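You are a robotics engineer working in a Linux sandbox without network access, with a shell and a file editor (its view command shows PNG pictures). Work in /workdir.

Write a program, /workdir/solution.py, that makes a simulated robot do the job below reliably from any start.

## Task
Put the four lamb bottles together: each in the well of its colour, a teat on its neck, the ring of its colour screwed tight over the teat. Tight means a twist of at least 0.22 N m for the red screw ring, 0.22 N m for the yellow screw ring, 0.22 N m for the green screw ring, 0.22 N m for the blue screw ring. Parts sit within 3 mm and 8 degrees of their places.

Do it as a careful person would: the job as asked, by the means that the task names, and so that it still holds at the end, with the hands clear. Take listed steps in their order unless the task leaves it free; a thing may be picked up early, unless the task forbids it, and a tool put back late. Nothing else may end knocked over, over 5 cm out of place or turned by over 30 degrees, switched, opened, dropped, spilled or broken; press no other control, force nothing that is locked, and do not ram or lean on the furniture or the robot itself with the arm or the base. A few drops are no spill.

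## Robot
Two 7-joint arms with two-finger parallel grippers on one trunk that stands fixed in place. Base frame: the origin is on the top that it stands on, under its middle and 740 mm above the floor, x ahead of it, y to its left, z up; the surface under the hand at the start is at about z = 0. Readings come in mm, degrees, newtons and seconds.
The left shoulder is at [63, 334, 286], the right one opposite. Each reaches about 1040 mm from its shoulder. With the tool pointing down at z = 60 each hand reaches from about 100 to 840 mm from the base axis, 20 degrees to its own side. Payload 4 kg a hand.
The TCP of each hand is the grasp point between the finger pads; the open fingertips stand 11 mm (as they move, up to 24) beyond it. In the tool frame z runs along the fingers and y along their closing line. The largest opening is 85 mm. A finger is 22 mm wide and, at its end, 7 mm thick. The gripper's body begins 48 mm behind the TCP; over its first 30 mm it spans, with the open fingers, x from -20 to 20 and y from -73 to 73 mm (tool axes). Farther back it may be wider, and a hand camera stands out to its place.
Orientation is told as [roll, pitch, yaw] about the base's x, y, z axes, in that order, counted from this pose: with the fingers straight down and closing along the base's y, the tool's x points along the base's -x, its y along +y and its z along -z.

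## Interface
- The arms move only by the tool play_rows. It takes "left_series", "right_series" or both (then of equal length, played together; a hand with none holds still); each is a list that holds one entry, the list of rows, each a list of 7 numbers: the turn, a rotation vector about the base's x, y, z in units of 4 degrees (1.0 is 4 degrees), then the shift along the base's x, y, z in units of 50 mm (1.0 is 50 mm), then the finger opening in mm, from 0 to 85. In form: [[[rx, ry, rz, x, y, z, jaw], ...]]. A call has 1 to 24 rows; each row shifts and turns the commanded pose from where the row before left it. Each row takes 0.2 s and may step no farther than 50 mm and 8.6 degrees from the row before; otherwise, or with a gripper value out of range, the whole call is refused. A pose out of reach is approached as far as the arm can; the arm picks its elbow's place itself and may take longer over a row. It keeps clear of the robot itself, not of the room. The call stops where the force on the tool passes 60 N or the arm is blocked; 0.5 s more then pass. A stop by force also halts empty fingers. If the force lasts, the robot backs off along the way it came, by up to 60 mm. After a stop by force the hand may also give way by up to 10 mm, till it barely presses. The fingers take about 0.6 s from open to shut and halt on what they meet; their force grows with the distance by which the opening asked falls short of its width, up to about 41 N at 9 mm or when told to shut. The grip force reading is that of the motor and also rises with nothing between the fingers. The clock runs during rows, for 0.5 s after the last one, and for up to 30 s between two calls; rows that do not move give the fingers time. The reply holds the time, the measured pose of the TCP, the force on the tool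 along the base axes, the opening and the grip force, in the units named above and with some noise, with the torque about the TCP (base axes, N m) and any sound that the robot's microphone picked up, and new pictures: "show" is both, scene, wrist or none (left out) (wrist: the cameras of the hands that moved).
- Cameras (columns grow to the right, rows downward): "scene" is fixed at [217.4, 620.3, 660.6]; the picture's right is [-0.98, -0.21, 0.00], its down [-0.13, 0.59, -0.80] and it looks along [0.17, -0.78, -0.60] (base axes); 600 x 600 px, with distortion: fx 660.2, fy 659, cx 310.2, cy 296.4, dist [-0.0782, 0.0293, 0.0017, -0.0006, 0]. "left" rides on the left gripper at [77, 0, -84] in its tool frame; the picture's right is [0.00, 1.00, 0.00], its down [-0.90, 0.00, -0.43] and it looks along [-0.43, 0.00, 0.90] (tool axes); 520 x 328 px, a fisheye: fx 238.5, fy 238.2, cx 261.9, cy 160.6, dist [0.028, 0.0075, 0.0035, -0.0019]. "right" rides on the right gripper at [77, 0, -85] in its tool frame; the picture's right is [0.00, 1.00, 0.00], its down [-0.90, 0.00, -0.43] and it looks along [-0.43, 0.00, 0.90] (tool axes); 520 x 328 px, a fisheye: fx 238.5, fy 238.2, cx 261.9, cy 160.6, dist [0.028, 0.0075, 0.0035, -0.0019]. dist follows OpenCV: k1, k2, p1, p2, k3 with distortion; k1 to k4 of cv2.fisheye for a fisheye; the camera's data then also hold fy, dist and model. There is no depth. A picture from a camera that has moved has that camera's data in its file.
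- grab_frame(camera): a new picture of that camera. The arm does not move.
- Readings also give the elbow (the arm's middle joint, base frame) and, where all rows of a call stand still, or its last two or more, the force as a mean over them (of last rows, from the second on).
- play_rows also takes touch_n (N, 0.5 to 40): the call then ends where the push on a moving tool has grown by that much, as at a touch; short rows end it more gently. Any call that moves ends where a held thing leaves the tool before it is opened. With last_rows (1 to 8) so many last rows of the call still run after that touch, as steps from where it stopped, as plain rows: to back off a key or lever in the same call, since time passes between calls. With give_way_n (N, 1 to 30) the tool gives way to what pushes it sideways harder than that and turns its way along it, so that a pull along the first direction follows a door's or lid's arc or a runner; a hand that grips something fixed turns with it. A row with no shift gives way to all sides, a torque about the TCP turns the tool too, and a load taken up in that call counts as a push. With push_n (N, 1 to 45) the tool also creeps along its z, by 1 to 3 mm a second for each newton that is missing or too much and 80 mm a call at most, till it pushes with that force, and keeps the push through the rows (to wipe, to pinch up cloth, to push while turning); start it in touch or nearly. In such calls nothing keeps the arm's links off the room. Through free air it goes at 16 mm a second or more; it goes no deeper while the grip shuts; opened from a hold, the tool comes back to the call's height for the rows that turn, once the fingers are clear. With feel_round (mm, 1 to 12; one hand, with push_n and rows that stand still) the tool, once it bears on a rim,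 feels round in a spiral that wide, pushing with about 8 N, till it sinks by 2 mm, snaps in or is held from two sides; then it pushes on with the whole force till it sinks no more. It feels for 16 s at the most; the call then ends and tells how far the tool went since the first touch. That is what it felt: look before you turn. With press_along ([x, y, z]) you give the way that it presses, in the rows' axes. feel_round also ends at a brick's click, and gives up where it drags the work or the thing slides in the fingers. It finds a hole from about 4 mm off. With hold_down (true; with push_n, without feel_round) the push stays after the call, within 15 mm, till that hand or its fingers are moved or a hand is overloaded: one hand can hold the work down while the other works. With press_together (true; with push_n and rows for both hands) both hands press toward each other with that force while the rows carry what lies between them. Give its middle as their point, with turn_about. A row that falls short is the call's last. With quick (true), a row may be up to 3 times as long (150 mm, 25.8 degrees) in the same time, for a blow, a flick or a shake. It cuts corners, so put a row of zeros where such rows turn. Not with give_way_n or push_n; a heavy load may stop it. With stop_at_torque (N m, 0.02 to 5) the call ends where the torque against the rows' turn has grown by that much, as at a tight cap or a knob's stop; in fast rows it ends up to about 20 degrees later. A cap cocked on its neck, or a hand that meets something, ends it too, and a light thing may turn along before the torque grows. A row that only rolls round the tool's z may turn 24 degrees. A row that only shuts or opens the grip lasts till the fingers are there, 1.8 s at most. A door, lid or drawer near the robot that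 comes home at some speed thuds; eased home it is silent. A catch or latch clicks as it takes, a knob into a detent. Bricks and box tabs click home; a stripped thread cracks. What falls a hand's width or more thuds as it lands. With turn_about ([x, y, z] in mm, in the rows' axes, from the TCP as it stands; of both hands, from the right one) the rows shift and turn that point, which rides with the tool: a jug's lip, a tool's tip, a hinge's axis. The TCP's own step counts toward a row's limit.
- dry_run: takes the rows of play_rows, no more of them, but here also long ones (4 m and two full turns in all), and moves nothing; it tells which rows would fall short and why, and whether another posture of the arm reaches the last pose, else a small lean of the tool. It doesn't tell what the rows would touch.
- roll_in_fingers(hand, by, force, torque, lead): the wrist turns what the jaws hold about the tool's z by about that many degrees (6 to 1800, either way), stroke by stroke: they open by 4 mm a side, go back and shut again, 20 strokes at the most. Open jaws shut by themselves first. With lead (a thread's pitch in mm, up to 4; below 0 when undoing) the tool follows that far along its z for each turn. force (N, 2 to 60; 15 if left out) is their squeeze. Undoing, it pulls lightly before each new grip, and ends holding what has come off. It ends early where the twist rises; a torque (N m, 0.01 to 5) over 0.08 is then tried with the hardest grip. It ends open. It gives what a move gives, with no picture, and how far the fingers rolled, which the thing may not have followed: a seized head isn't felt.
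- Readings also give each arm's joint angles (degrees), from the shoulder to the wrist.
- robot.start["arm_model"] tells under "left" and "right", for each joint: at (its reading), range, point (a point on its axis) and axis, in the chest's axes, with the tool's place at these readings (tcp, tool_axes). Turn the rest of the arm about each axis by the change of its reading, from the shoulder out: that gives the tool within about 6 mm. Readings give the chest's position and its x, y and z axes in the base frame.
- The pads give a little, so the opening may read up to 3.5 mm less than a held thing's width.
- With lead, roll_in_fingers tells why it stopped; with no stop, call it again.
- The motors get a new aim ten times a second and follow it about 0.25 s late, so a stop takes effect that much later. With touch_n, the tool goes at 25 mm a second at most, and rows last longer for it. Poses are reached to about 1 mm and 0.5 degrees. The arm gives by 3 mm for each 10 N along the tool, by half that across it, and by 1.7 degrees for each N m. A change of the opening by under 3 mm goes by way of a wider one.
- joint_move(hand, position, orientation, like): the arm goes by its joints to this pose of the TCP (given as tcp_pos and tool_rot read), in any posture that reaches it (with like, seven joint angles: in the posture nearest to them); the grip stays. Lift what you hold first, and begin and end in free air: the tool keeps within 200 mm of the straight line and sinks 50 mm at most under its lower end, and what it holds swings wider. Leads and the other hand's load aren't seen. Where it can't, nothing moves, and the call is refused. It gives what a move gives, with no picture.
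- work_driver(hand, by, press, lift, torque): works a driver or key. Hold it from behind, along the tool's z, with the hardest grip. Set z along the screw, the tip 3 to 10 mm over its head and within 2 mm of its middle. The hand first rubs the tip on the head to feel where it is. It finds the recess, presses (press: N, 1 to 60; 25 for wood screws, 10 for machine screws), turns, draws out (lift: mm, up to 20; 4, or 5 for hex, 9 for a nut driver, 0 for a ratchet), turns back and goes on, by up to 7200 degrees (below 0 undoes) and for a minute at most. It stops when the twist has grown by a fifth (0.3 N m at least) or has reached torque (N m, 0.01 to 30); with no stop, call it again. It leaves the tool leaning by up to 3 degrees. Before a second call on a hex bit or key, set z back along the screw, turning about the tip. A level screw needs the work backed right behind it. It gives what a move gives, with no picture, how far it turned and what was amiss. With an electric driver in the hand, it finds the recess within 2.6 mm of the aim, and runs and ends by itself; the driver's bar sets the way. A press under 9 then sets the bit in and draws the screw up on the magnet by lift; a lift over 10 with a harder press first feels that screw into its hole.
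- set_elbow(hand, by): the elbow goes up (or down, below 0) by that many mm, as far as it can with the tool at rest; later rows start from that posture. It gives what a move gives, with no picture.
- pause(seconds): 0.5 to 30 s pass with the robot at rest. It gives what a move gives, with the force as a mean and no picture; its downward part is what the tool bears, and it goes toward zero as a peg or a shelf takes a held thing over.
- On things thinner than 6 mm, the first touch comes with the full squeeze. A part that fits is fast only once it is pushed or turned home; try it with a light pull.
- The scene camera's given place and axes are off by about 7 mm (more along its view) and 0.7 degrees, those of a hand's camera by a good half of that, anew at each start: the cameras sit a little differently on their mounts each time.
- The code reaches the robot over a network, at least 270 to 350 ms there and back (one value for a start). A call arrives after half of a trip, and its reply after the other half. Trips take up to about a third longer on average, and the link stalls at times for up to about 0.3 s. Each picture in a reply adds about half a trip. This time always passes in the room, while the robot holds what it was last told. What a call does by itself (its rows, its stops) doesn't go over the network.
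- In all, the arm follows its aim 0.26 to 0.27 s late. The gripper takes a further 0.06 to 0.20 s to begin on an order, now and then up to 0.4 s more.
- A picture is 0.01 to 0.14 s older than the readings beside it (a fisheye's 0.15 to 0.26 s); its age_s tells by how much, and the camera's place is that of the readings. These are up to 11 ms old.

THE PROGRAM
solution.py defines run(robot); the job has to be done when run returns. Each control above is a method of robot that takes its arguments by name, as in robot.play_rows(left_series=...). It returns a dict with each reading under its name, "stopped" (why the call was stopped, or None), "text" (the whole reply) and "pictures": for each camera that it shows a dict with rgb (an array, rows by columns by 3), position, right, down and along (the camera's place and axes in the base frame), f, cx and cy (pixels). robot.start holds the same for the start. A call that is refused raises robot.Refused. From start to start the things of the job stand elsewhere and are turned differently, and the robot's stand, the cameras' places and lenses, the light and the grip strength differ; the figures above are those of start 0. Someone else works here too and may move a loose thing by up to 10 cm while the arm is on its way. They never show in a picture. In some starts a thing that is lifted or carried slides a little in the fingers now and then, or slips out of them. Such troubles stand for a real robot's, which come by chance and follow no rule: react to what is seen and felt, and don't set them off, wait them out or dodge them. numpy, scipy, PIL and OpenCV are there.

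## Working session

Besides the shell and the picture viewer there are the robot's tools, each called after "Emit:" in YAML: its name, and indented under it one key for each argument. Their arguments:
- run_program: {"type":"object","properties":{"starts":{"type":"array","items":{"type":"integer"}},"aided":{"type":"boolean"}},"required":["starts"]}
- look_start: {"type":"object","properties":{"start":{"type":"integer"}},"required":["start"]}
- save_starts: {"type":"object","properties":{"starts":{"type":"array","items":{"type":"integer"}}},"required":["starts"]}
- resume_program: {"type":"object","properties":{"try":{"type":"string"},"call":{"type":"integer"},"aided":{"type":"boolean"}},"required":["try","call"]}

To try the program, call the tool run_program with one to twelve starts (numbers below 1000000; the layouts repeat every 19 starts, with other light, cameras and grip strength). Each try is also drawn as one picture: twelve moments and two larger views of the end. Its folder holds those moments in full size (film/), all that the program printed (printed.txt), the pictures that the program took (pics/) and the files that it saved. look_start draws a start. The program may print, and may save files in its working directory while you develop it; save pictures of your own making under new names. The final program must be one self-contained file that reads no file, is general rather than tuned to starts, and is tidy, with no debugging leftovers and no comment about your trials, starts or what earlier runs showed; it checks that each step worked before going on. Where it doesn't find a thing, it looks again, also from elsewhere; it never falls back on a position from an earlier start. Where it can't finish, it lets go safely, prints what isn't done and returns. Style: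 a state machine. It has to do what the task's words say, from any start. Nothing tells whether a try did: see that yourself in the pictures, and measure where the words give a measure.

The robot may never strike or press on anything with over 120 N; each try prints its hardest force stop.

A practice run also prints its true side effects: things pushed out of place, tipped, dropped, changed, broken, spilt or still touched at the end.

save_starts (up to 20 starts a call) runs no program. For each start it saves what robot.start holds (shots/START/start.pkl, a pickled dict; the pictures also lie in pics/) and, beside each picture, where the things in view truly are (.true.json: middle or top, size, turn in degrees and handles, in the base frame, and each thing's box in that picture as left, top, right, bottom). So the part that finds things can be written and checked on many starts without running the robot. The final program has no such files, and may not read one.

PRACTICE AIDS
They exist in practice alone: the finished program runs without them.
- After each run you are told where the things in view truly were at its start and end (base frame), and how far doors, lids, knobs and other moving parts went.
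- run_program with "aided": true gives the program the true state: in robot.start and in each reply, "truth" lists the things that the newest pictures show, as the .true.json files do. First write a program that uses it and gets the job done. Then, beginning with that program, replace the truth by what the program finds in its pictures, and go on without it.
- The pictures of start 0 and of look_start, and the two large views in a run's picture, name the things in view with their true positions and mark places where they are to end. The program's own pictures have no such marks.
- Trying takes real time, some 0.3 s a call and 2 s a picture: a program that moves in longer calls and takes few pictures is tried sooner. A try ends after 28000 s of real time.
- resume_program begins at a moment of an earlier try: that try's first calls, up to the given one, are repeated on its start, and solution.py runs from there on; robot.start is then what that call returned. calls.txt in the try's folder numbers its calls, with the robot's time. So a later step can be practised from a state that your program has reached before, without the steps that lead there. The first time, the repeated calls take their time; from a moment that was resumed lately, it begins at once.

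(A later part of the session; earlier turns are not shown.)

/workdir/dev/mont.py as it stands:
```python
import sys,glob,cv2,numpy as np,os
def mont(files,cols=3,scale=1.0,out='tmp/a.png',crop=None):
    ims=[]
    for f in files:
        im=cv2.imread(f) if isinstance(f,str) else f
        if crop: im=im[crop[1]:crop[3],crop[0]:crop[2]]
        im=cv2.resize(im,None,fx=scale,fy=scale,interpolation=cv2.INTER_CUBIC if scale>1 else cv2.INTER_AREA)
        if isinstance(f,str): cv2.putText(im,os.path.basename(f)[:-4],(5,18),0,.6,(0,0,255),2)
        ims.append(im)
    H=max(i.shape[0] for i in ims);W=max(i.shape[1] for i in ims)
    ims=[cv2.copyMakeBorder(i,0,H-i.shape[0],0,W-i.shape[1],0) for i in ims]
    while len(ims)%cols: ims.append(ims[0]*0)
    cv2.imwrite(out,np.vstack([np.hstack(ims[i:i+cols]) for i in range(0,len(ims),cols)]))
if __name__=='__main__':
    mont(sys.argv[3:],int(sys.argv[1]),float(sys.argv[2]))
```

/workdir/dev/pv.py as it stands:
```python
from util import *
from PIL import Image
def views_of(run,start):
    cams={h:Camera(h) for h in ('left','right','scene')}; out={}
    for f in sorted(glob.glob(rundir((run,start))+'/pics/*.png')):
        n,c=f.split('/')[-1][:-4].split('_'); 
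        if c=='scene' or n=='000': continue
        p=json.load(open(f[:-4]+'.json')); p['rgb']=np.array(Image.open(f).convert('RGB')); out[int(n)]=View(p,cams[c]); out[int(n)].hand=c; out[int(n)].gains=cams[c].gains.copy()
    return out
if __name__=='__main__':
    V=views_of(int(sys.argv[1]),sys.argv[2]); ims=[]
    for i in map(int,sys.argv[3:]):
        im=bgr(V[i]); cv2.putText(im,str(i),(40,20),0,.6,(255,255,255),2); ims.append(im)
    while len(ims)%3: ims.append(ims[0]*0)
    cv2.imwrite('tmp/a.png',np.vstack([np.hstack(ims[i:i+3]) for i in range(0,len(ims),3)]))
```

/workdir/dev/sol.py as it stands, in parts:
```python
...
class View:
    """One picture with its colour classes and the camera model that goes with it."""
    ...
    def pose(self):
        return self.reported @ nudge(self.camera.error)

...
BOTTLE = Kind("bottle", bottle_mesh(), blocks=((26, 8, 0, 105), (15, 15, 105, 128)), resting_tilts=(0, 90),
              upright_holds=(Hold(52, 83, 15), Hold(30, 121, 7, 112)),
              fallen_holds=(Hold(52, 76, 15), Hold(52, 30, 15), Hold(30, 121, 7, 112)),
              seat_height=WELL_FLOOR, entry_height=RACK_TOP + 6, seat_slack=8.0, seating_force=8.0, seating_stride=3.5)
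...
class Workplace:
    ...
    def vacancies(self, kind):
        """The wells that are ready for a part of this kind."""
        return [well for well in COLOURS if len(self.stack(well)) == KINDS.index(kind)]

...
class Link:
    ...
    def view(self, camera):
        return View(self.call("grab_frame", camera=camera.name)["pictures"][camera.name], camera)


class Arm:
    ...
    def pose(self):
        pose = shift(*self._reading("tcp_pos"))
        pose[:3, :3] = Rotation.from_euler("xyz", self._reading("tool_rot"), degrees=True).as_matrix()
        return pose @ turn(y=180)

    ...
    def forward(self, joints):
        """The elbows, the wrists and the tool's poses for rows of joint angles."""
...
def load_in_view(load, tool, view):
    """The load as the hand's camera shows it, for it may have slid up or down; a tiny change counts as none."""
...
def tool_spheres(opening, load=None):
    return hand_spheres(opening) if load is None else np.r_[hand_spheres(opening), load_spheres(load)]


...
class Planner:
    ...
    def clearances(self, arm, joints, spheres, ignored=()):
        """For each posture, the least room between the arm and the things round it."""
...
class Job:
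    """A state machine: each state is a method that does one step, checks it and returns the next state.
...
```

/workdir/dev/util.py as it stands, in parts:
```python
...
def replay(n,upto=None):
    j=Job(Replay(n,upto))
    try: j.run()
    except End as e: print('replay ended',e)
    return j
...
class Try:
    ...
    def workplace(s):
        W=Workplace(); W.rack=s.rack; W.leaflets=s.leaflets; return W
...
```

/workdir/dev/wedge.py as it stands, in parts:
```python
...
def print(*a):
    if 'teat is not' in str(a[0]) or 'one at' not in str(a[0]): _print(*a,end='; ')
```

```bash
cd /workdir && cat src/60_plan.py
```

```text
# ---------------------------------------------------------------------------------------------
# Planning: which hand, in which pose, by which way
# ---------------------------------------------------------------------------------------------

YAWS = np.arange(0.0, 360.0, 15.0)
LEANS = (0.0, 12.0, -12.0, 22.0, -22.0, 30.0, -30.0, 38.0, -38.0, 46.0, -46.0)
MOST_LEAN = 80
JOINT_SPEED, STOP_TIME = 20.0, 1.5
LEAN_COST, HOLD_COST = 0.4, 12.0
MOST_TRIES = 3                  # of one pose
ROBOT_MARGIN = 12.0
PUSH_LENGTH = 80.0
CALIBRATION_FLOOR = BOTTLE.height + 30
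LOOKING_FLOOR = STACK_TOP + 10  # above any part, wherever it has got to
SCREW_HOLD = RING.upright_holds[0]
SCREW_GRIP_HEIGHT = 129.0       # of the fingertips
LONGEST_STROKE = 150.0

CAMERA_POLE = [Solid(shift(z=22), (50, 50, 22), 50, 5.0), Solid(shift(z=66), (32, 32, 22), 32, 5.0),
               Solid(shift(-17, 0, 96), (88, 26, 10), 0, 8.0), rod((5, 0, 100), (-165, 0, 900), 24, ROBOT_MARGIN)]


@dataclass
class Option:
    """A pose for a hand to work in, the one above it from which it gets there, and a cost in seconds."""
    arm: Arm
    pose: np.ndarray
    hover: np.ndarray
    joints: np.ndarray
    cost: float
    hold: Hold = None           # for a pick
    way: np.ndarray = None      # for a push

    @property
    def eye(self):
        return moved(self.pose, CAMERA_IN_TOOL)


def cheapest(options):
    return min(options, key=lambda option: option.cost, default=None)


def travel_time(first_joints, second_joints):
    return abs(first_joints - second_joints).max(axis=-1) / JOINT_SPEED


def quickest_way(postures, room_between, least_room):
    """The postures that lead from the first one to the second, each leg with enough room; or None."""
    queue, reached = [(0.0, 0.0, (0,))], set()
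    while queue:
        _, time, way = heapq.heappop(queue)
        if way[-1] in reached or len(way) > 1 and room_between(*postures[list(way[-2:])]) < least_room:
            continue
        if way[-1] == 1:
            return postures[list(way[1:])]
        reached.add(way[-1])
        for index, posture in enumerate(postures):
            then = time + STOP_TIME + travel_time(postures[way[-1]], posture)
            heapq.heappush(queue, (then + travel_time(posture, postures[1]), then, (*way, index)))
    return None


def gripping_pose(part, hold, yaw, lean):
    """The tool's pose for gripping a part, with the fingertips above the bench and the part's wide foot."""
    reach = fingertip_reach(hold.width)
    pad = grid((-PAD_HALF_WIDTH, PAD_HALF_WIDTH), [0], (reach, reach - 20))
    pose = shift(*moved(part.pose, [0, 0, hold.height])) @ tool_pose(yaw, lean) @ shift(z=hold.inset - reach)
    lowest = moved(inverse(part.pose) @ pose, pad)[:, 2].min()
    pose = shift(*max(hold.lowest - lowest, 0) * part.pose[:3, 2]) @ pose
    return raised(pose, max(max(part.bottom, 0) + 2.0 - moved(pose, pad)[:, 2].min(), 0))


def gripping_yaws(part, hold):
    """The yaws in which the fingers close as a hold wants it, and square to a bottle's flat sides."""
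    if part.tipped:
        return heading(part.pose[:, 2]) + 90.0 * hold.endwise + np.array([0.0, 180.0])
    return heading(part.pose[:, 0]) + np.arange(0.0, 360.0, 90.0) if part.kind is BOTTLE else YAWS


def in_hand(part, hold, pose):
    """The part in the frame of the tool that has gripped it; the pads centre it and set it square."""
    local = inverse(pose) @ part.pose
    if not hold.endwise:
        local = shift(local[0, 3], 0, local[2, 3]) @ turn(y=heading([local[2, 2], local[0, 2]]))
    return Part(part.kind, part.colour, local, hold=replace(hold, gap=JAW_GAP))


def load_in_view(load, tool, view):
    """The load as the hand's camera shows it, for it may have slid up or down; a tiny change counts as none."""
    def contrast(rise):
        return load.at(raised(tool @ load.pose, rise)).drawn(view).contrast()

    rise = max(np.arange(6.0, -load.kind.height / 4 - 10, -1.0), key=contrast)
    return load.at(inverse(tool) @ raised(tool @ load.pose, rise)) if abs(rise) > 2 else load


def placing_pose(load, point, yaw):
    """The tool's pose that stands its load on a point."""
    return shift(*point) @ turn(z=yaw) @ inverse(load.pose)


def load_spheres(load):
    spheres = []
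    for half, corner, low, high in load.kind.blocks:
        radius = min(half, (high - low) / 2, 13.0)
        across = (half - radius) * (1.0 if corner < half else 0.71)
        heights = np.linspace(low + radius, high - radius, int((high - low) / radius / 1.5) + 1)
        middles = np.unique(grid((-across, across), (-across, across), heights), axis=0)
        spheres += [(*middle, radius + 2.0) for middle in moved(load.pose, middles)]
    return np.array(spheres)


def tool_spheres(opening, load=None):
    return hand_spheres(opening) if load is None else np.r_[hand_spheres(opening), load_spheres(load)]


def undersides(poses, spheres):
    return (moved(poses, spheres[:, :3])[..., 2] - spheres[:, 3]).min(axis=-1)


class Planner:
    def __init__(self, workplace, arms):
        self.workplace, self.arms = workplace, arms
        self.workers = list(arms)   # those that can reach the rack
        self.rest_postures = {arm: arm.joints for arm in arms}
        self.tried = []             # options that have been tried in vain

    def other(self, arm):
        return self.arms[1 - self.arms.index(arm)]

    @staticmethod
    def links(arm, joints):
        elbow, wrist, pose = (values[0] for values in arm.forward(joints))
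        solids = [Solid(pose @ shift(30, 0, -85), (85, 75, 110), 40, ROBOT_MARGIN)]
        for start, end in ((arm.shoulder, elbow), (elbow, wrist), (wrist, moved(pose, [0, 0, -150]))):
            overhang = unit(end - start) * LINK_RADIUS
            solids.append(rod(start - overhang, end + overhang, LINK_RADIUS + 8, ROBOT_MARGIN))
        return solids

    def stand_solids(self):
        return CAMERA_POLE + [rod(arm.shoulder * [1, 1, 0], arm.shoulder + [0, 0, 45], LINK_RADIUS, ROBOT_MARGIN)
                              for arm in self.arms]

    def robot_solids(self, arm):
        """The robot as one arm meets it, with the other arm at rest."""
        return self.stand_solids() + self.links(self.other(arm), self.rest_postures[self.other(arm)])

    def obstacles(self, part):
        """All that stands on the bench besides a part."""
        return self.stand_solids() + self.workplace.fixtures() + self.workplace.part_solids([part])

    def clearances(self, arm, joints, spheres, ignored=()):
        """For each posture, the least room between the arm and the things round it."""
        elbows, wrists, poses = arm.forward(joints)
        links = np.concatenate([np.linspace(elbows, wrists, 6, axis=1),
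                                np.linspace(elbows, arm.shoulder, 7, axis=1)[:, 1:4]], axis=1)
        middles = np.concatenate([moved(poses, spheres[:, :3]), links], axis=1)
        radii = np.r_[spheres[:, 3], np.full(links.shape[1], LINK_RADIUS + 8)]
        solids = self.robot_solids(arm) + self.workplace.fixtures() + self.workplace.part_solids(ignored)
        room = [(solid.distance(middles) - radii).min(axis=1) - solid.margin for solid in solids]
        bulky = radii > 10
        return np.min(room + [(middles[:, bulky, 2] - radii[bulky]).min(axis=1)], axis=0)

    def options(self, arm, poses, opening, hover_level, ignored=(), load=None):
        """Those of the poses that the arm can come down to from a level, each with its cost."""
        poses, carried = np.array(poses), tool_spheres(opening, load)
        rise = np.maximum(hover_level - undersides(poses, carried), 0.0)
        (low, low_fits), (half, half_fits), (high, high_fits) = (arm.postures(raised(poses, share * rise))
                                                                 for share in (0.0, 0.5, 1.0))
        chosen = np.flatnonzero(low_fits & half_fits & high_fits & (abs(high - low).max(axis=1) < 50))
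        if not len(chosen):
            return []
        poses, rise, low, half, high = (values[chosen] for values in (poses, rise, low, half, high))
        room = self.clearances(arm, high, carried, ignored)
        if rise.any():
            room = np.min([room] + [self.clearances(arm, joints, hand_spheres(opening), ignored)
                                    for joints in (low, half)], axis=0)
        spare = np.min([low - JOINT_LOW, JOINT_HIGH - low, high - JOINT_LOW, JOINT_HIGH - high], axis=(0, 2))
        lean = np.degrees(np.arccos(np.clip(-poses[:, 2, 2], -1, 1)))
        costs = LEAN_COST * np.maximum(lean, 2 * lean - 45)
        costs += 30 * (1 - room.clip(max=20) / 20) ** 2 + 8 * (1 - spare.clip(max=12) / 12) ** 2
        tries = np.zeros(len(poses))
        for tried in self.tried:
            alike = np.einsum("nij,ij->n", poses[:, :3, :3], tried.pose[:3, :3]) > 2.8
            tries += alike & (length(poses[:, :3, 3] - tried.pose[:3, 3]) < 40) & (tried.arm is arm)
        usable = (room > 0) & (tries < MOST_TRIES)
        return [Option(arm, pose, raised(pose, by), joints, cost)
                for pose, by, joints, cost in itertools.compress(zip(poses, rise, high, costs + 40 * tries), usable)]

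    def from_here(self, options):
        """The options, with the time that it takes to get to them added to their costs."""
        postures = {arm: arm.joints for arm in self.arms}
        for option in options:
            other = self.other(option.arm)
            option.cost += (travel_time(postures[option.arm], option.joints)
                            + travel_time(postures[other], self.rest_postures[other]))
        return options

    def picks(self, arm, part, hold, lean, ignored=()):
        poses = [gripping_pose(part, hold, yaw, lean) for yaw in gripping_yaws(part, hold)]
        options = self.options(arm, poses, hold.opening, self.workplace.level_over(part), [part, *ignored])
        return [replace(option, hold=hold) for option in self.from_here(options)]

    def seatings(self, arm, load, well, ignored=()):
        seated = self.workplace.in_place(load.kind, well)
        if any(part.overlaps(seated) for part in self.workplace.loose if not part.standing and part not in ignored):
            return []
        poses = [placing_pose(load, seated.pose[:3, 3], yaw) for yaw in gripping_yaws(seated, load.hold)]
        level = (seated.top if load.kind is BOTTLE else STACK_TOP) + HOVER_GAP
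        return self.options(arm, poses, load.hold.opening, level, [*self.workplace.stack(well), *ignored], load)

    def free_spots(self, part):
        """A few open spots of the bench near a part; if there are any, those from which it can be put in place."""
        spots = self.workplace.bare_spots()
        room = room_at(spots, self.obstacles(part))
        spots = spots[room > 65][np.argsort((length(spots - part.middle) - 4 * room.clip(max=130))[room > 65])]
        tested, chosen = [], []
        for spot in spots * [1, 1, 0]:
            if len(chosen) < 6 and len(tested) < 12 and all(length(spot - other) > 140 for other in tested):
                tested.append(spot)
                if self.transfers(part.at(shift(*spot)), [part]):
                    chosen.append(spot)
        return chosen or tested

    def settings_down(self, arm, load, tilt, spots, ignored=()):
        """The poses that rest the load on one of the spots, with its axis at a tilt."""
        def miss(lean):
            return abs(tilt_of(tool_pose(0, lean) @ load.pose) - tilt) + abs(lean) / 90

        lean = min(range(-MOST_LEAN, MOST_LEAN + 1), key=miss)
        if miss(lean) > 5 or not spots:
            return []
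        resting = load.at(tool_pose(0, lean) @ load.pose)
        tool = shift(*-resting.middle[:2], -resting.bottom) @ tool_pose(0, lean)
        poses = [flat_pose(*spot[:2], yaw) @ tool for spot in spots for yaw in YAWS]
        level = self.workplace.loose_top() + HOVER_GAP
        return self.options(arm, poses, load.hold.opening, level, ignored, load)

    def transfers(self, part, ignored=()):
        """The picks after which the same hand can put the part in its place."""
        def seatings(arm, load):
            wells = self.workplace.wells_for(part)
            return [seating for well in wells for seating in self.seatings(arm, load, well, [part, *ignored])]

        return self._picks_for(part, seatings, ignored) if part.standing else []

    def relays(self, part, spots=None, tilts=None):
        """The picks after which the part can be set down in the open, as nearly upright as can be."""
        spots = spots or self.free_spots(part)
        for tilt in tilts or part.kind.resting_tilts:
            picks = self._picks_for(part, partial(self.settings_down, tilt=tilt, spots=spots, ignored=[part]))
            if picks:
                return picks
        return []

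    def clearings(self, part):
        """The picks that take a part out of the way of the others."""
        return self.relays(part) if self.workplace.in_the_way(part) else []

    def pushes(self, part):
        """The poses from which shut fingers can push a part to where there is more room to grip it."""
        if part.bottom > RACK_TOP + 5:
            return []
        spheres, options = hand_spheres(0.0), []
        tools = np.array([tool_pose(*angles) @ shift(z=-fingertip_reach(0.0)) for angles in grid(YAWS, LEANS)])
        tools = raised(tools, max(part.bottom, 0) + 3 - undersides(tools, spheres))
        for arm, yaw, aside in itertools.product(self.workers, YAWS[::2], (0.0, 14.0, -14.0)):
            ahead, left = (self.workplace.rack @ turn(z=yaw))[:3, :2].T
            room = room_at(np.linspace(part.points, part.points + PUSH_LENGTH * ahead, 5), self.obstacles(part))
            if room.min() < min(room[0].min(), 0) - 2:
                continue
            behind = part.middle + aside * left + (((part.points - part.middle) @ ahead).min() - 17) * ahead
            starts = self.options(arm, shift(*behind[:2]) @ tools, 0.0, self.workplace.level_over(part))
            for start in sorted(self.from_here(starts), key=lambda start: start.cost)[:10]:
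                joints, fit = arm.postures(np.linspace(start.pose, shift(*PUSH_LENGTH * ahead) @ start.pose, 5))
                if fit.all() and self.clearances(arm, joints, spheres, [part]).min() > 0:
                    start.cost += abs(aside) - min(room[-1].min(), PUSH_LENGTH)
                    options.append(replace(start, way=PUSH_LENGTH * ahead))
                    break
        return options

    def resting_place(self, arm):
        """Where to rest an arm's load: upright if that can be, or else so that the next grip can turn it further."""
        load, spots = arm.load, self.free_spots(arm.carried)
        tilts = (*load.kind.resting_tilts, tilt_of(arm.carried.pose))
        for rank, tilt in enumerate(tilts):
            options = sorted(self.from_here(self.settings_down(arm, load, tilt, spots)), key=lambda option: option.cost)
            for option in options[::len(options) // 20 + 1] if rank else ():
                if self.relays(load.at(option.pose @ load.pose), spots, tilts[:rank]):
                    return option
            if options:
                return options[0]
        return None

    def _picks_for(self, part, placings, ignored=()):
        """The picks that have one of the placings to follow them, each at the cost of both."""
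        options = []
        for (rank, hold), lean, arm in itertools.product(enumerate(part.holds()), LEANS, self.workers):
            if options and HOLD_COST * rank + 2 * LEAN_COST * abs(lean) * part.standing > cheapest(options).cost:
                continue
            following = None
            for pick in self.picks(arm, part, hold, lean, ignored):
                if following is None or part.tipped:
                    following = placings(arm, in_hand(part, hold, pick.pose))
                if following:
                    pick.cost += HOLD_COST * rank + min(placing.cost + travel_time(pick.joints, placing.joints)
                                                        for placing in following)
                    options.append(pick)
        return options

    def stroke(self, ring, well):
        """The middle of the longest stroke by which a hand can turn a seated ring, and that stroke's angle."""
        step, strokes = YAWS[1], []
        grip = ring.at(shift(*ring.pose[:2, 3], SCREW_GRIP_HEIGHT - SCREW_HOLD.lowest))
        for arm, lean in itertools.product(self.workers, LEANS[:5]):
            options = self.from_here(self.options(
                arm, [gripping_pose(grip, SCREW_HOLD, yaw, lean) for yaw in YAWS], SCREW_HOLD.opening,
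                STACK_TOP + HOVER_GAP, self.workplace.stack(well)))
            options.sort(key=lambda option: option.joints[6])
            linked = [length(turn_between(first.pose, second.pose)) < 1.5 * step
                      and abs(first.joints - second.joints).max() < 3 * step
                      for first, second in zip(options, options[1:])]
            for middle, half in itertools.product(range(len(options)), range(2, int(LONGEST_STROKE / step / 2) + 1)):
                if half <= middle < len(options) - half and all(linked[middle - half:middle + half]):
                    angle = 2 * half * step
                    cost = max(option.cost for option in options[middle - half:middle + half + 1]) + 4000 / angle
                    strokes.append((cost, options[middle], angle))
        return min(strokes, key=lambda stroke: stroke[0], default=(0, None, 0))[1:]

    def viewpoints(self, arms, point, ranges, floor):
        """Poses above a floor from which a hand's camera has a clear view of a point."""
        ahead, options = unit(np.array([-0.2, 0.0, 1.0])), []
        poses = np.array([shift(*point) @ tool_pose(yaw, lean) @ shift(*-(CAMERA_IN_TOOL + distance * ahead))
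                          for yaw, lean, distance in grid(YAWS, (0, 15, -15, 30, -30, 45, -45), ranges)])
        poses = poses[undersides(poses, hand_spheres(WIDE_OPEN)) > floor]
        for arm in arms if len(poses) else ():
            solids = self.robot_solids(arm) + self.workplace.fixtures() + self.workplace.part_solids()
            blinds = [solid for solid in solids if solid.distance(point) > 5]
            clear = in_sight(moved(poses, [CAMERA_IN_TOOL])[:, 0], point, blinds)
            options += self.options(arm, poses[clear], WIDE_OPEN, 0.0) if clear.any() else []
        return self.from_here(options)

    def calibration_viewpoint(self, arm, views):
        """A view of the rack: the first one from high up, the others from near by and with the wrist turned."""
        def cost(option):
            turns = [abs(wrapped(heading(option.pose[:, 1]) - heading(view.pose[:, 0]))) for view in views]
            return (option.cost + abs(option.pose[2, 3] - (180.0 if views else 330.0)) / 10 - min([*turns, 100.0]) / 3
                    + length(option.eye - self.workplace.rack[:3, 3]) / 40)

        points = moved(self.workplace.rack, grid((0, -100, 100), [0], [RACK_TOP + 5]))
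        options = [self.viewpoints([arm], point, (220, 280, 380), CALIBRATION_FLOOR) for point in points]
        return min(itertools.chain(*options), key=cost, default=None)

    def close_viewpoint(self, point, views):
        """A view of a point from near by, and from another side than the given ones."""
        options = [option for option in self.viewpoints(self.workers, point, (200, 250, 300, 360, 440), LOOKING_FLOOR)
                   if all(unit(option.eye - point) @ unit(view.eye - point) < 0.8 for view in views)]
        return min(options, key=lambda option: option.cost + length(option.eye - point) / 5, default=None)

    def choose_rest_postures(self):
        """Each idle arm waits folded up, high above the bench and turned away from the other one."""
        for arm in self.arms:
            poses = [shift(*arm.shoulder[:2]) @ turn(z=arm.side * swing) @ shift(260, 0, CLUTTER_TOP + 70)
                     @ tool_pose(180 + roll, 0) for swing in range(-30, 76, 15) for roll in (0, 90, -90)]
            options = self.options(arm, poses, WIDE_OPEN, 0.0)
            for option in options:
                option.cost += abs(option.joints[6]) / 100 - arm.side * option.pose[1, 3] / 30
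            if options:
                self.rest_postures[arm] = cheapest(options).joints

    def headroom(self, arm, level):
        """How far the hand can go straight up on its way to clear a level."""
        spheres = tool_spheres(arm.opening, arm.load)
        rises = np.linspace(0, max(level - undersides(arm.pose, spheres), 0), 9)
        joints, fit = arm.postures(np.array([raised(arm.pose, rise) for rise in rises]))
        room = self.clearances(arm, joints, hand_spheres(arm.opening))
        return float(rises[fit & (room >= min(room[0], 0))].max(initial=0.0))

    def route(self, arm, goal, floor):
        """The postures by which the arm gets to a goal, clear of everything and above a floor."""
        spheres, ends = tool_spheres(arm.opening, arm.load), np.array([arm.joints, goal])
        end_poses = arm.forward(ends)[2]
        floor = min(floor, undersides(end_poses, spheres).min() - 3.0)

        def room_between(first, second):
            joints = np.linspace(first, second, int(abs(first - second).max() / 4) + 12)
            poses = arm.forward(joints)[2]
            path = poses[:, :3, 3]
            plain = (length(path - np.linspace(path[0], path[-1], len(path))).max() < 160
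                     and path[:, 2].min() > path[[0, -1], 2].min() - 35 and undersides(poses, spheres).min() > floor)
            return self.clearances(arm, joints, spheres).min() if plain else -np.inf

        direct = np.linspace(*ends, 5)
        lifted = [np.minimum(direct - [0, by, 0, 0, 0, -by, 0], JOINT_HIGH) for by in (7, 16, 28)]
        folded = direct * [1, 0, 0, 0, 0, 0, 1] + [0, 0, 0, 100, 0, 80, 0]
        room_at_ends = self.clearances(arm, ends, spheres).min() - 1.0
        for room, aside in ((12.0, [0]), (0.0, [0, -70, 70])):
            nearby, fit = arm.postures(np.array([shift(*by) @ pose for pose in end_poses
                                                 for by in grid(aside, aside, (15, 45, 90, 150, 230))]))
            way = quickest_way(np.concatenate([ends, nearby[fit], *lifted, folded]), room_between,
                               min(room, room_at_ends))
            if way is not None:
                return way
        raise Setback(f"there is no free way for the {arm.hand} arm")
```

```bash
cd /workdir && cat dev/build.sh; cat > dev/stop1.py <<'E'
# ---- development hook: end soon after the first setback, after some scene pictures ----
_recover=Job.recover
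def _stop(self):
    for _ in range(4):
        self.link.view(self.scene_camera); self.link.view(self.arm.camera)
    return None
Job.recover=_stop
_release=Job.release
def _rel(self):
    r=_release(self)
    return None if not self.workplace.vacancies(BOTTLE) else r
Job.release=_rel
E
sh dev/build.sh dev/trace.py dev/stop1.py; python3 -c "import solution"
```

```text
cd /workdir; python3 - "$@" <<'P'
import glob,sys
t="\n\n".join(open(f).read() for f in sorted(glob.glob('src/*.py')))
open('dev/sol.py','w').write(t)
if sys.argv[1:]==['final']: open('solution.py','w').write(t)
elif sys.argv[1:]: open('solution.py','w').write(t+"\n\n"+"\n".join(open(f).read() for f in sys.argv[1:]))
P
```

Emit:
run_program:
  starts: [82]
  aided: true

```text
start 82: the program ran to its end; ended at 192 s after 78 calls; force stops 0; side effects: none; picture: runs/029_start82/film.png
truly, at the start (base frame, mm): red bottle middle [348.0, -57.0, 64.0], turned 33.0 degrees; rubber teat middle [116.0, -3.0, 27.0], turned 32.0 degrees; yellow bottle middle [302.0, 163.0, 64.0], turned -60.0 degrees; rubber teat middle [257.0, -283.0, 27.0], turned 139.0 degrees; green bottle middle [224.0, 357.0, 64.0], turned 87.0 degrees; rubber teat middle [158.0, -352.0, 27.0], turned -24.0 degrees; blue bottle middle [129.0, 189.0, 64.0], turned -20.0 degrees; rubber teat middle [354.0, -250.0, 27.0], turned -93.0 degrees; red screw ring middle [320.0, -310.0, 9.0], turned 72.0 degrees; yellow screw ring middle [229.0, -356.0, 9.0], turned 126.0 degrees; green screw ring middle [363.0, -140.0, 9.0], turned 100.0 degrees; blue screw ring middle [164.0, -63.0, 9.0], turned -1.0 degrees; bottle leaflet middle [528.0, -27.0, 133.0], turned -96.0 degrees
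truly, at the end (base frame, mm): red bottle middle [265.0, 77.0, 74.0], turned 0.0 degrees; rubber teat middle [116.0, -3.0, 27.0], turned 32.0 degrees; yellow bottle middle [266.0, -11.0, 74.0], turned -90.0 degrees; rubber teat middle [257.0, -283.0, 27.0], turned 139.0 degrees; green bottle middle [266.0, -99.0, 74.0], turned 0.0 degrees; rubber teat middle [158.0, -352.0, 27.0], turned -24.0 degrees; blue bottle middle [266.0, -186.0, 74.0], turned -90.0 degrees; rubber teat middle [354.0, -250.0, 27.0], turned -93.0 degrees; red screw ring middle [320.0, -310.0, 9.0], turned 72.0 degrees; yellow screw ring middle [229.0, -356.0, 9.0], turned 126.0 degrees; green screw ring middle [363.0, -140.0, 9.0], turned 100.0 degrees; blue screw ring middle [164.0, -63.0, 9.0], turned -1.0 degrees; bottle leaflet middle [528.0, -27.0, 133.0], turned -96.0 degrees; scrap tray middle [370.0, 460.0, 15.0], turned -90.0 degrees
sim 191 s, real 144 s, calls 79, setbacks 0
```

```bash
cd /workdir && sh dev/build.sh final; grep -n -A16 "STATE approach blue" runs/029_start82/trace.txt | cut -c1-220; grep -A8 -E "^   57 " runs/029_start82/trace.txt | cut -c1-220; cat dev/util.py | head -70
```

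```text
80:STATE approach blue bottle [129.6 189.   64. ] tilt 0 q 0.52 (52, 22.0, 0)
81-   51 joint r  t 130.5 rt 1.6 [129.5 189.1 157.1] [  0.    0.1 159.3] [0.3 0.  0.1] Mz -0.03 o 73.8 0.1 q [  82   37    0   83    0   60 -103] 
82-STATE aim  
83-   52 grab_frame right rt 1.3 
84-STATE grip blue bottle [129.7 188.9  64. ] tilt 0 q 0.81 
85-   53 play_ r {'touch_n': 6.0} t 134.9 rt 1.7 [129.8 189.   88.1] [  0.    0.1 159.8] [-0.3  0.7 -0.1] Mz 0.01 o 73.8 0.1 q [  82   42    0   88    0   50 -103] 
86-   54 play_ r  t 137.0 rt 1.1 [129.8 188.9  88.1] [  0.    0.  159.8] [ 0.   0.  -0.7] Mz -0.01 o 51.8 20.0 q [  82   42    0   88    0   50 -103] 
87-   55 grab_frame right rt 1.1 
88-   56 play_ r  t 139.8 rt 1.9 [129.4 188.7 233.2] [  0.    0.1 159.8] [-0.3  0.5 -0.9] Mz 0.0 o 51.8 19.2 q [  82   32    0   76    0   72 -102] 
89-  load [-0.4  0.  88.1] slant -0.0 foot [129.2 188.8 145.1]
90-STATE carry  
91-   57 grab_frame right rt 1.4 
92-   58 joint r  t 143.6 rt 2.6 [ 265.4 -187.7  242.3] [ 0.2  0.2 89.9] [-0.2  0.5  0.8] Mz -0.01 o 51.8 19.4 q [  39   -3    4  123    0   61 -125] 
93-STATE seat  
94-   59 grab_frame right rt 1.1 
95-   60 play_ r {'touch_n': 4.0} t 149.2 rt 3.6 [ 265.3 -188.2  144.1] [ 0.1 -0.3 90. ] [ 0.2 -0.2 -0.2] Mz 0.0 o 51.8 20.0 q [  33    8   -1  135    0   38 -124] 
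96-   61 play_ r {'touch_n': 8.0} t 153.4 rt 3.2 [ 265.7 -186.9   98.3] [-0.4  0.  90. ] [ 0.1 -0.1  0.7] Mz 0.04 o 51.8 19.6 q [  34   16    0  139    1   25 -125] {'stopped': "stopped in row 16 (right hand): the force 
   57 grab_frame right rt 1.4 
   58 joint r  t 143.6 rt 2.6 [ 265.4 -187.7  242.3] [ 0.2  0.2 89.9] [-0.2  0.5  0.8] Mz -0.01 o 51.8 19.4 q [  39   -3    4  123    0   61 -125] 
STATE seat  
   59 grab_frame right rt 1.1 
   60 play_ r {'touch_n': 4.0} t 149.2 rt 3.6 [ 265.3 -188.2  144.1] [ 0.1 -0.3 90. ] [ 0.2 -0.2 -0.2] Mz 0.0 o 51.8 20.0 q [  33    8   -1  135    0   38 -124] 
   61 play_ r {'touch_n': 8.0} t 153.4 rt 3.2 [ 265.7 -186.9   98.3] [-0.4  0.  90. ] [ 0.1 -0.1  0.7] Mz 0.04 o 51.8 19.6 q [  34   16    0  139    1   25 -125] {'stopped': "stopped in row 16 (right hand): the force on 
  load [-0.4  0.  88.1] slant -0.0 foot [ 266.3 -186.5   10.2]
STATE release  
   62 play_ r  t 155.1 rt 0.9 [ 265.8 -186.8   98.3] [-0.4  0.  90. ] [ 0.2 -0.6  0. ] Mz -0.01 o 74.1 0.1 q [  34   16    0  139    1   25 -125] 
import sys,pickle,json,glob,time; sys.path.insert(0,'/workdir/dev')
from sol import *
from scipy.optimize import least_squares
from mont import mont
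np.set_printoptions(precision=2,suppress=True,linewidth=200)
PAL=np.array([[90,60,90],[0,0,255],[0,255,255],[0,200,0],[255,60,0],[0,128,255],[70,100,120],[230,230,230],[0,0,0]],np.uint8)
def bgr(v): return np.ascontiguousarray(v.rgb.clip(0,255).astype(np.uint8)[...,::-1])
def loadpics(run):
    log=pickle.load(open(f'runs/{run}/log.pkl','rb')); out=[]; last=None
    for n,k,r in log:
        if 'left_tcp_pos' in r: last=r
        for c,p in r['pictures'].items():
            p=dict(p); p['cam']=c; p['read']=last; p['truth']=r.get('truth'); out.append(p)
    return out
def shot(s):
    d=pickle.load(open(f'shots/{s}/start.pkl','rb')); th={}
    for c in ['scene','left','right']:
        for t in json.load(open(f'shots/{s}/pics/000_{c}.true.json'))['things']: th[(t['name'],tuple(t['centre']))]=t
    return d,list(th.values())
def overlay(v,kind,colour,pose,size=300,text=''):
    d=Drawing(v,kind,colour,pose); pts,found,e,n,off=d.matched_outline(2.5); px=e-off[:,None]*n
    c=(d.pixels.min(0)+d.pixels.max(0))/2; w=np.ptp(d.pixels,axis=0).max()/2+10; s=size/(2*w)
    M=np.array([[s,0,-s*(c[0]-w)],[0,s,-s*(c[1]-w)]]); im=cv2.warpAffine(bgr(v),M,(size,size),flags=cv2.INTER_CUBIC)
    im=((im/255.)**.75*255).astype(np.uint8)
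    for a,b,f in zip(px,e,found):
        A=tuple(np.rint((a-c+w)*s).astype(int).tolist());B=tuple(np.rint((b-c+w)*s).astype(int).tolist())
        if f: cv2.line(im,A,B,(255,0,255),1)
        cv2.circle(im,A,1,(255,255,0) if f else (0,0,0),-1)
    cv2.putText(im,text,(2,12),0,.42,(255,255,255),1)
    return im
def rundir(n): return glob.glob('/workdir/runs/%03d_start%s'%((int(n[0]),n[1]) if isinstance(n,(tuple,list)) else (int(n),'*')))[0]
def loadlog(n):
    log=pickle.load(open(rundir(n)+'/log.pkl','rb'))
    for _,_,r in log:
        if isinstance(r,dict):
            for p in r['pictures'].values():
                if isinstance(p['rgb'],bytes): p['rgb']=cv2.imdecode(np.frombuffer(p['rgb'],np.uint8),1)
    return log
class End(Exception): pass
class Replay:
    class Refused(Exception): pass
    def __init__(s,n,upto=None): s.log=loadlog(n); s.start=s.log[0][2]; s.i=0; s.upto=upto or len(s.log)-1
    def __getattr__(s,name):
        def f(**k):
            if s.i>=s.upto or s.log[s.i+1][0]!=name: raise End((s.i,name))
            s.i+=1; r=s.log[s.i][2]
            if isinstance(r,str): raise s.Refused(r)
            return r
        return f
def replay(n,upto=None):
    j=Job(Replay(n,upto))
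    try: j.run()
    except End as e: print('replay ended',e)
    return j
import re,ast
CN={v:k for k,v in COLOUR_NAMES.items()}; KN={k.name:k for k in KINDS}
def tool_of(r,h):
    T=shift(*r[h+'_tcp_pos']); T[:3,:3]=Rotation.from_euler('xyz',r[h+'_tool_rot'],degrees=True).as_matrix(); return T@turn(y=180)
class Try:
    """pictures of a logged try with state, calibrated view, readings, truth"""
    def __init__(s,run,start):
        s.log=loadlog((run,start)); s.lines=open(rundir((run,start))+'/trace.txt').read().splitlines(); s.state={}; st=None
        s.cams={h:Camera(h) for h in ('left','right','scene')}; s.leaflets=[]
        for l in s.lines:
            if l.startswith('STATE'): st=l.split()[1]
            m=re.match(r'   (\d+) ',l)
            if m: s.state[int(m[1])]=st
            if l.startswith('  rack'):
                v=list(map(float,re.findall(r'-?\d+\.?\d*(?:e-?\d+)?',l))); s.rack=flat_pose(*v[:3]); s.cams['left'].error=np.array(v[3:9]); s.cams['right'].error=np.array(v[9:15])
                s.leaflets=[flat_pose(*v[i:i+3]) for i in range(15,len(v),3)]
```

```bash
cd /workdir && sed -n 70,120p dev/util.py; cat > dev/t31.py <<'E'
from pv import *
j=replay((29,82),57)
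arm=j.arms[1]; V=views_of(28,'82')
v=V[75]; v.camera.error=arm.camera.error
p=json.load(open('runs/028_start82/pics/075_right.json')); p['rgb']=np.array(Image.open('runs/028_start82/pics/075_right.png').convert('RGB')); v=View(p,arm.camera)
l=load_in_view(arm.load,arm.pose,v); print('slide',l.pose[:3,3]-arm.load.pose[:3,3])
q=np.linspace(arm.joints,[39,-3,4,123,0,61,-125],21)
P=arm.forward(q)[2]
print(np.c_[np.linspace(0,1,21),(P@l.pose)[:,:3,3],j.planner.clearances(arm,q,tool_spheres(52,l))])
E
PYTHONPATH=$PYTHONPATH:dev python3 dev/t31.py
```

```text
                s.leaflets=[flat_pose(*v[i:i+3]) for i in range(15,len(v),3)]
    def readings(s,i):
        while not(isinstance(s.log[i][2],dict) and 'left_tcp_pos' in s.log[i][2]): i-=1
        return s.log[i][2]
    def view(s,i):
        (c,p),=s.log[i][2]['pictures'].items(); v=View(p,s.cams[c]); v.hand=c; v.truth=s.log[i][2].get('truth',[])
        if c!='scene': v.tool=tool_of(s.readings(i),c); v.opening=s.readings(i)[c+'_opening']
        return v
    def pics(s,*states): return [i for i,(n,k,r) in enumerate(s.log) if n=='grab_frame' and (not states or s.state[i] in states)]
    def workplace(s):
        W=Workplace(); W.rack=s.rack; W.leaflets=s.leaflets; return W
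def true_parts(truth):
    out=[]
    for t in truth:
        n=t['name'].split()
        if n[-1] in KN:
            k=KN[n[-1]]; p=Part(k,CN.get(n[0],ORANGE),shift(*t['centre'])@turn(z=t['yaw'])@turn(y=t.get('tilt',0))@shift(z=-k.height/2)); p.t=t; out.append(p)
    return out
S11=[1,2,3,5,6,7,9,10,11,12,13,17]
replay ended (57, 'joint_move')
slide [-0.02  0.   13.  ]
[[   0.    130.54  188.78  132.16   19.37]
 [   0.05  149.68  173.22  135.85   42.53]
 [   0.1   167.63  156.75  139.22   65.82]
 [   0.15  184.35  139.47  142.25   51.49]
 [   0.2   199.78  121.44  144.94   37.05]
 [   0.25  213.89  102.77  147.29   18.55]
 [   0.3   226.63   83.56  149.29    7.42]
 [   0.35  237.99   63.88  150.92    8.04]
 [   0.4   247.94   43.85  152.2     9.97]
 [   0.45  256.47   23.55  153.11   10.73]
 [   0.5   263.57    3.1   153.65   10.86]
 [   0.55  269.24  -17.42  153.83   10.61]
 [   0.6   273.49  -37.9   153.62   10.41]
 [   0.65  276.33  -58.25  153.04   15.99]
 [   0.7   277.78  -78.36  152.08   29.6 ]
 [   0.75  277.88  -98.15  150.74   46.22]
 [   0.8   276.64 -117.52  149.01   62.2 ]
 [   0.85  274.13 -136.38  146.91   77.67]
 [   0.9   270.38 -154.65  144.42   89.93]
 [   0.95  265.44 -172.24  141.55   87.05]
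 [   1.    259.38 -189.08  138.3    83.79]]
```

```bash
cd /workdir && grep -H -E "left the tool|slipped" runs/0{11,12,18,24,25,28}_*/printed.txt | sed 's/the commanded pose.*//; s/runs\///; s/printed.txt://' | cut -c1-150; for r in runs/0{11,12,18}_*; do grep -H -B7 -E "SETBACK.*(left the tool|slipped)" $r/trace.txt | grep -E "STATE|SETBACK|load" | sed 's/runs\///; s/trace.txt//' | cut -c1-130; done | head -50; grep -n -B2 -A12 "^BOTTLE = " src/20_shape.py
```

```text
011_start10/Setback: the right hand fell short: stopped (right hand): the held thing left the tool; 
011_start13/Setback: the right hand fell short: stopped in row 7 (right hand): the held thing left the tool; 
011_start2/Setback: the right hand fell short: stopped (right hand): the held thing left the tool; 
011_start2/Setback: the green bottle has slipped out of the fingers.
011_start5/Setback: the right hand fell short: stopped in row 7 (right hand): the held thing left the tool; 
012_start18/Setback: the right hand fell short: stopped (right hand): the held thing left the tool; 
018_start38/Setback: the right hand fell short: stopped in row 3 (right hand): the held thing left the tool; 
018_start38/Setback: the right hand fell short: stopped (right hand): the held thing left the tool; 
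018_start42/Setback: the red bottle has slipped out of the fingers.
018_start49/Setback: the right hand fell short: stopped (right hand): the held thing left the tool; 
024_start52/Setback: the rubber teat has slipped out of the fingers.
024_start57/Setback: the right hand fell short: stopped (right hand): the held thing left the tool; 
024_start57/Setback: the left hand fell short: stopped (left hand): the held thing left the tool; 
024_start57/Setback: the right hand fell short: stopped in row 3 (right hand): the held thing left the tool; 
025_start64/Setback: the right hand fell short: stopped in row 3 (right hand): the held thing left the tool; 
025_start65/Setback: the green bottle has slipped out of the fingers.
025_start67/Setback: the right hand fell short: stopped in row 4 (right hand): the held thing left the tool; 
028_start72/Setback: the right hand fell short: stopped (right hand): the held thing left the tool; 
028_start75/Setback: the right hand fell short: stopped (right hand): the held thing left the tool; 
028_start75/Setback: the yellow bottle has slipped out of the fingers.
028_start78/Setback: the rubber teat has slipped out of the fingers.
028_start82/Setback: the right hand fell short: stopped (right hand): the held thing left the tool; 
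011_start10/-  load [ 0.   0.  25.5] slant 0.4 foot [ 308.7 -721.1   66.9]
011_start10/-STATE carry 
011_start10/:  SETBACK the right hand fell short: stopped (right hand): the held thing left the tool; the commanded pose is now th
011_start13/-STATE grip yellow bottle [413.9  16.4   0. ] tilt 0 q 0.70
011_start13/:  SETBACK the right hand fell short: stopped in row 7 (right hand): the held thing left the tool; the commanded pose 
011_start2/-  load [-1.8  0.  88.7] slant -0.0 foot [224.  -37.1 145.3]
011_start2/-STATE carry 
011_start2/:  SETBACK the right hand fell short: stopped (right hand): the held thing left the tool; the commanded pose is now the
011_start2/-STATE seat 
011_start2/-  load [-17.2   0.   87.6] slant 11.9 foot [ 263.4 -349.2  153.9]
011_start2/-STATE seat 
011_start2/:  SETBACK the green bottle has slipped out of the fingers
011_start5/-STATE grip blue bottle [ 717.5 -493.1    0. ] tilt 0 q 0.66
011_start5/:  SETBACK the right hand fell short: stopped in row 7 (right hand): the held thing left the tool; the commanded pose i
012_start18/-  load [-0.3  0.  56.1] slant 0.1 foot [ 192.4 -540.6   71. ]
012_start18/-STATE carry  
012_start18/:  SETBACK the right hand fell short: stopped (right hand): the held thing left the tool; the commanded pose is now th
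018_start38/-STATE seat  
018_start38/:  SETBACK the right hand fell short: stopped in row 3 (right hand): the held thing left the tool; the commanded pose 
018_start38/-  load [ 0.2  0.  56.6] slant -0.0 foot [ 434.2 -385.6   69.8]
018_start38/-STATE carry  
018_start38/:  SETBACK the right hand fell short: stopped (right hand): the held thing left the tool; the commanded pose is now th
018_start42/-  load [-0.2  0.  88.4] slant 0.1 foot [139.1  73.3 144.9]
018_start42/-STATE carry  
018_start42/-STATE seat  
018_start42/:  SETBACK the red bottle has slipped out of the fingers
018_start49/-  load [ 6.3  0.  28.6] slant -29.9 foot [  71.6 -443.7   66. ]
018_start49/-STATE carry  
018_start49/:  SETBACK the right hand fell short: stopped (right hand): the held thing left the tool; the commanded pose is now th
86-
87-
88:BOTTLE = Kind("bottle", bottle_mesh(), blocks=((26, 8, 0, 105), (15, 15, 105, 128)), resting_tilts=(0, 90),
89-              upright_holds=(Hold(52, 83, 15), Hold(30, 121, 7, 112)),
90-              fallen_holds=(Hold(52, 76, 15), Hold(52, 30, 15), Hold(30, 121, 7, 112)),
91-              seat_height=WELL_FLOOR, entry_height=RACK_TOP + 6, seat_slack=8.0, seating_force=8.0, seating_stride=3.5)
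92-TEAT = Kind("teat", turned_mesh((0.1, 0), (10.5, 0), (10.5, 6), (15, 6), (15, 8.4), (10.3, 8.4), (10.3, 15), (10.3, 21),
93-                                (8.2, 27), (6, 32.5), (6, 39), (6, 46), (6, 52.4), (4, 54.4), (0.1, 54.4)),
94-            blocks=((15, 15, 0, 24), (8, 8, 24, 54.4)), resting_tilts=(0, 102),
95-            upright_holds=(Hold(12, 43, 11, 32),),
96-            fallen_holds=(Hold(12, 43, 6, 32), Hold(20.6, 18, 6, 13), Hold(54.4, 27, 8, endwise=True)),
97-            seat_height=132.0, entry_height=143.0, seat_slack=3.0, seating_force=4.0, seating_stride=1.5)
98-RING = Kind("ring", turned_mesh((12, 14.6), (15.6, 14.6), (15.6, 0), (20.4, 0), (20.4, 8), (20.4, 16.4), (19.4, 17.4),
99-                                (12, 17.4), (12, 14.6)),
100-            blocks=((20.4, 20.4, 0, 17.4),), resting_tilts=(0, 90, 180),
```

```bash
cd /workdir && cmp solution.py tmp/final_028.py && echo same; python3 - <<'E'
import glob,cv2,numpy as np
ims=[]
for s in (79,80):
    f=sorted(glob.glob(f'runs/028_start{s}/film/*'))
    print(f[-3:])
    im=cv2.imread(f'runs/028_start{s}/film.png'); ims.append(im[600:])
cv2.imwrite('tmp/a.png',np.vstack(ims))
E
```

```text
same
['runs/028_start79/film/09_509s.png', 'runs/028_start79/film/10_701s.png', 'runs/028_start79/film/11_751s.png']
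['runs/028_start80/film/09_517s.png', 'runs/028_start80/film/10_710s.png', 'runs/028_start80/film/11_764s.png']
```

View /workdir/tmp/a.png

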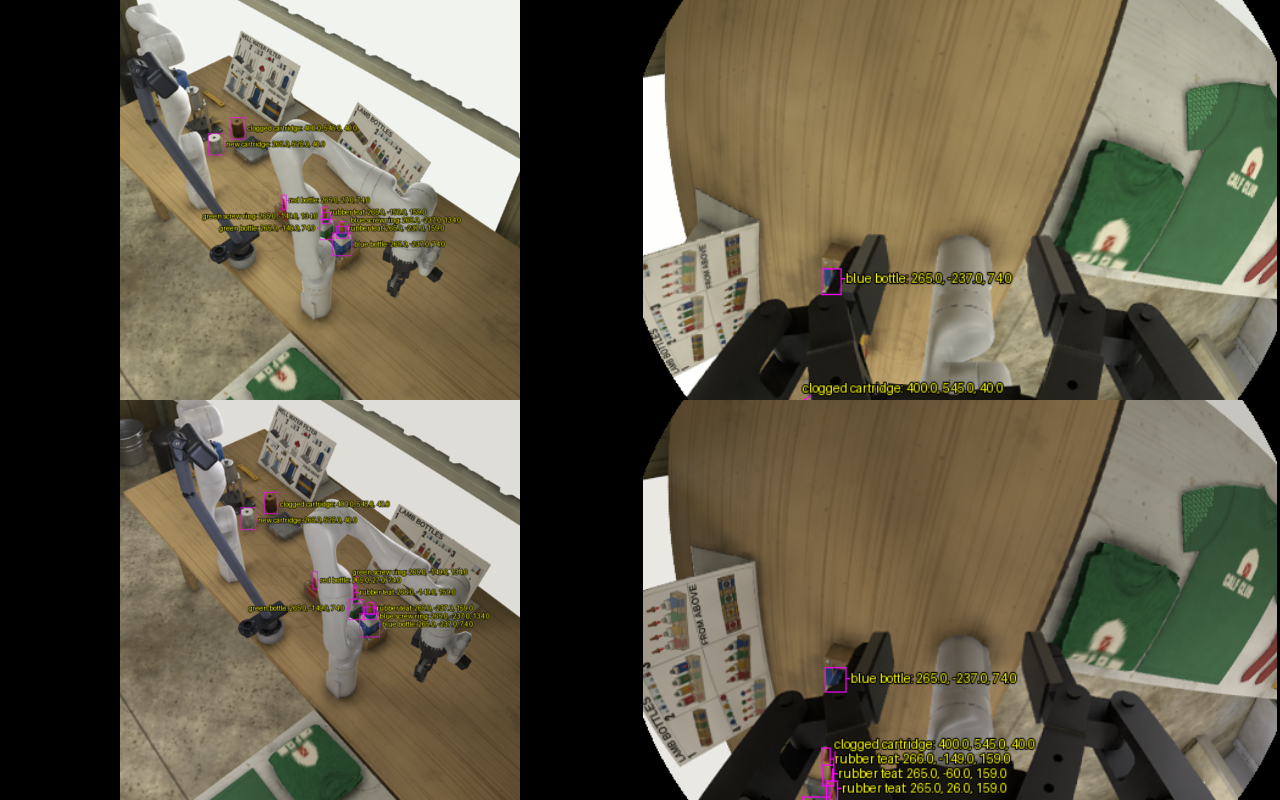

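```bash
cd /workdir && cat > dev/last.py <<'E'
# usage: last.py RUN START...: the pictures taken after each ring was tightened
import sys,glob,cv2,numpy as np
rows=[]
for s in sys.argv[2:]:
    d='runs/%03d_start%s'%(int(sys.argv[1]),s)
    calls=[l.split()[-1] for l in open(d+'/calls.txt')]
    pics=[f for f in sorted(glob.glob(d+'/pics/*.png')) if '/000_' not in f]
    at=[i for i,c in enumerate(calls) if c=='grab_frame']
    chosen=[p for p,i,h in zip(pics[1:],at[1:],at) if i-h>15][-4:]
    rows.append(np.hstack([cv2.imread(p)[:,60:460] for p in chosen]))
cv2.imwrite('tmp/a.png',np.vstack(rows))
E
python3 dev/last.py 28 79 80
```

```text
(no output)
```

View /workdir/tmp/a.png

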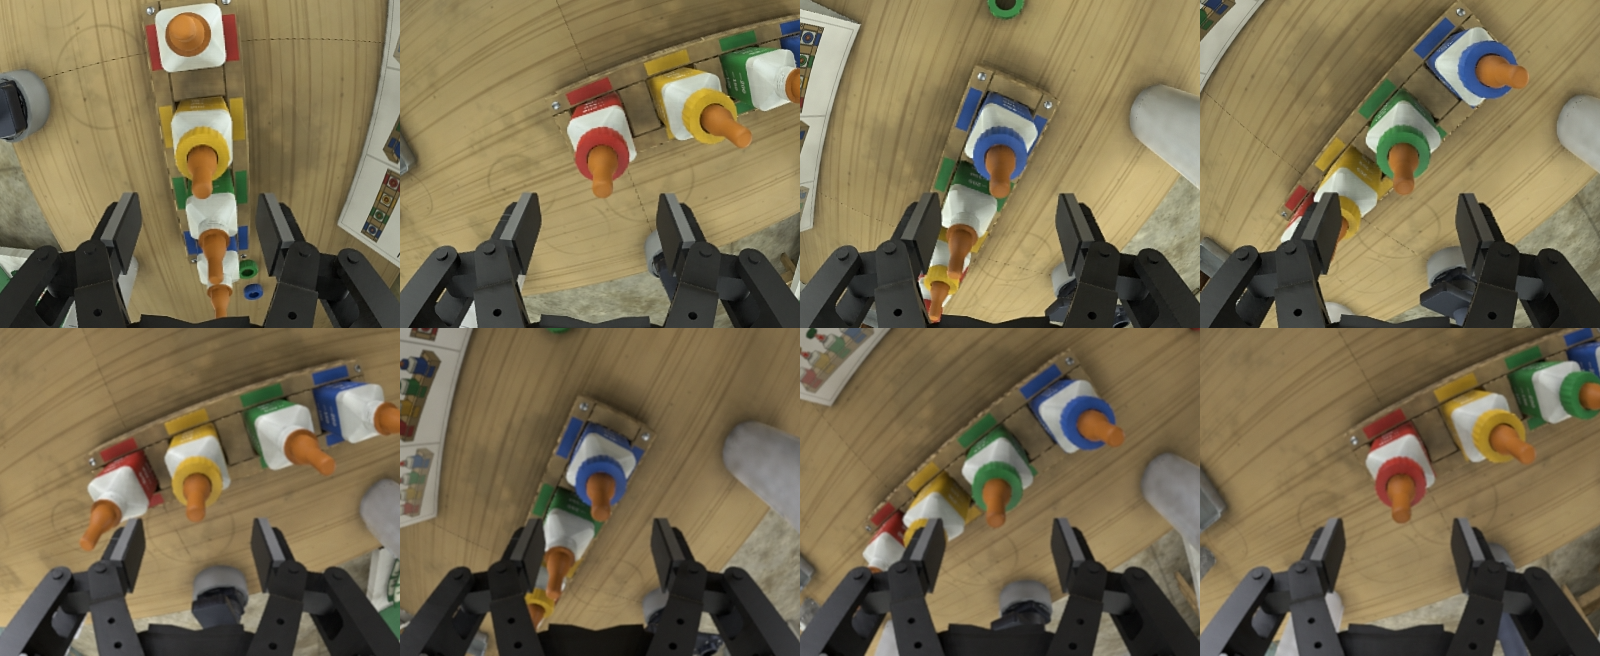

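```bash
cd /workdir; cmp solution.py tmp/final_028.py
```

```text
(no output)
```

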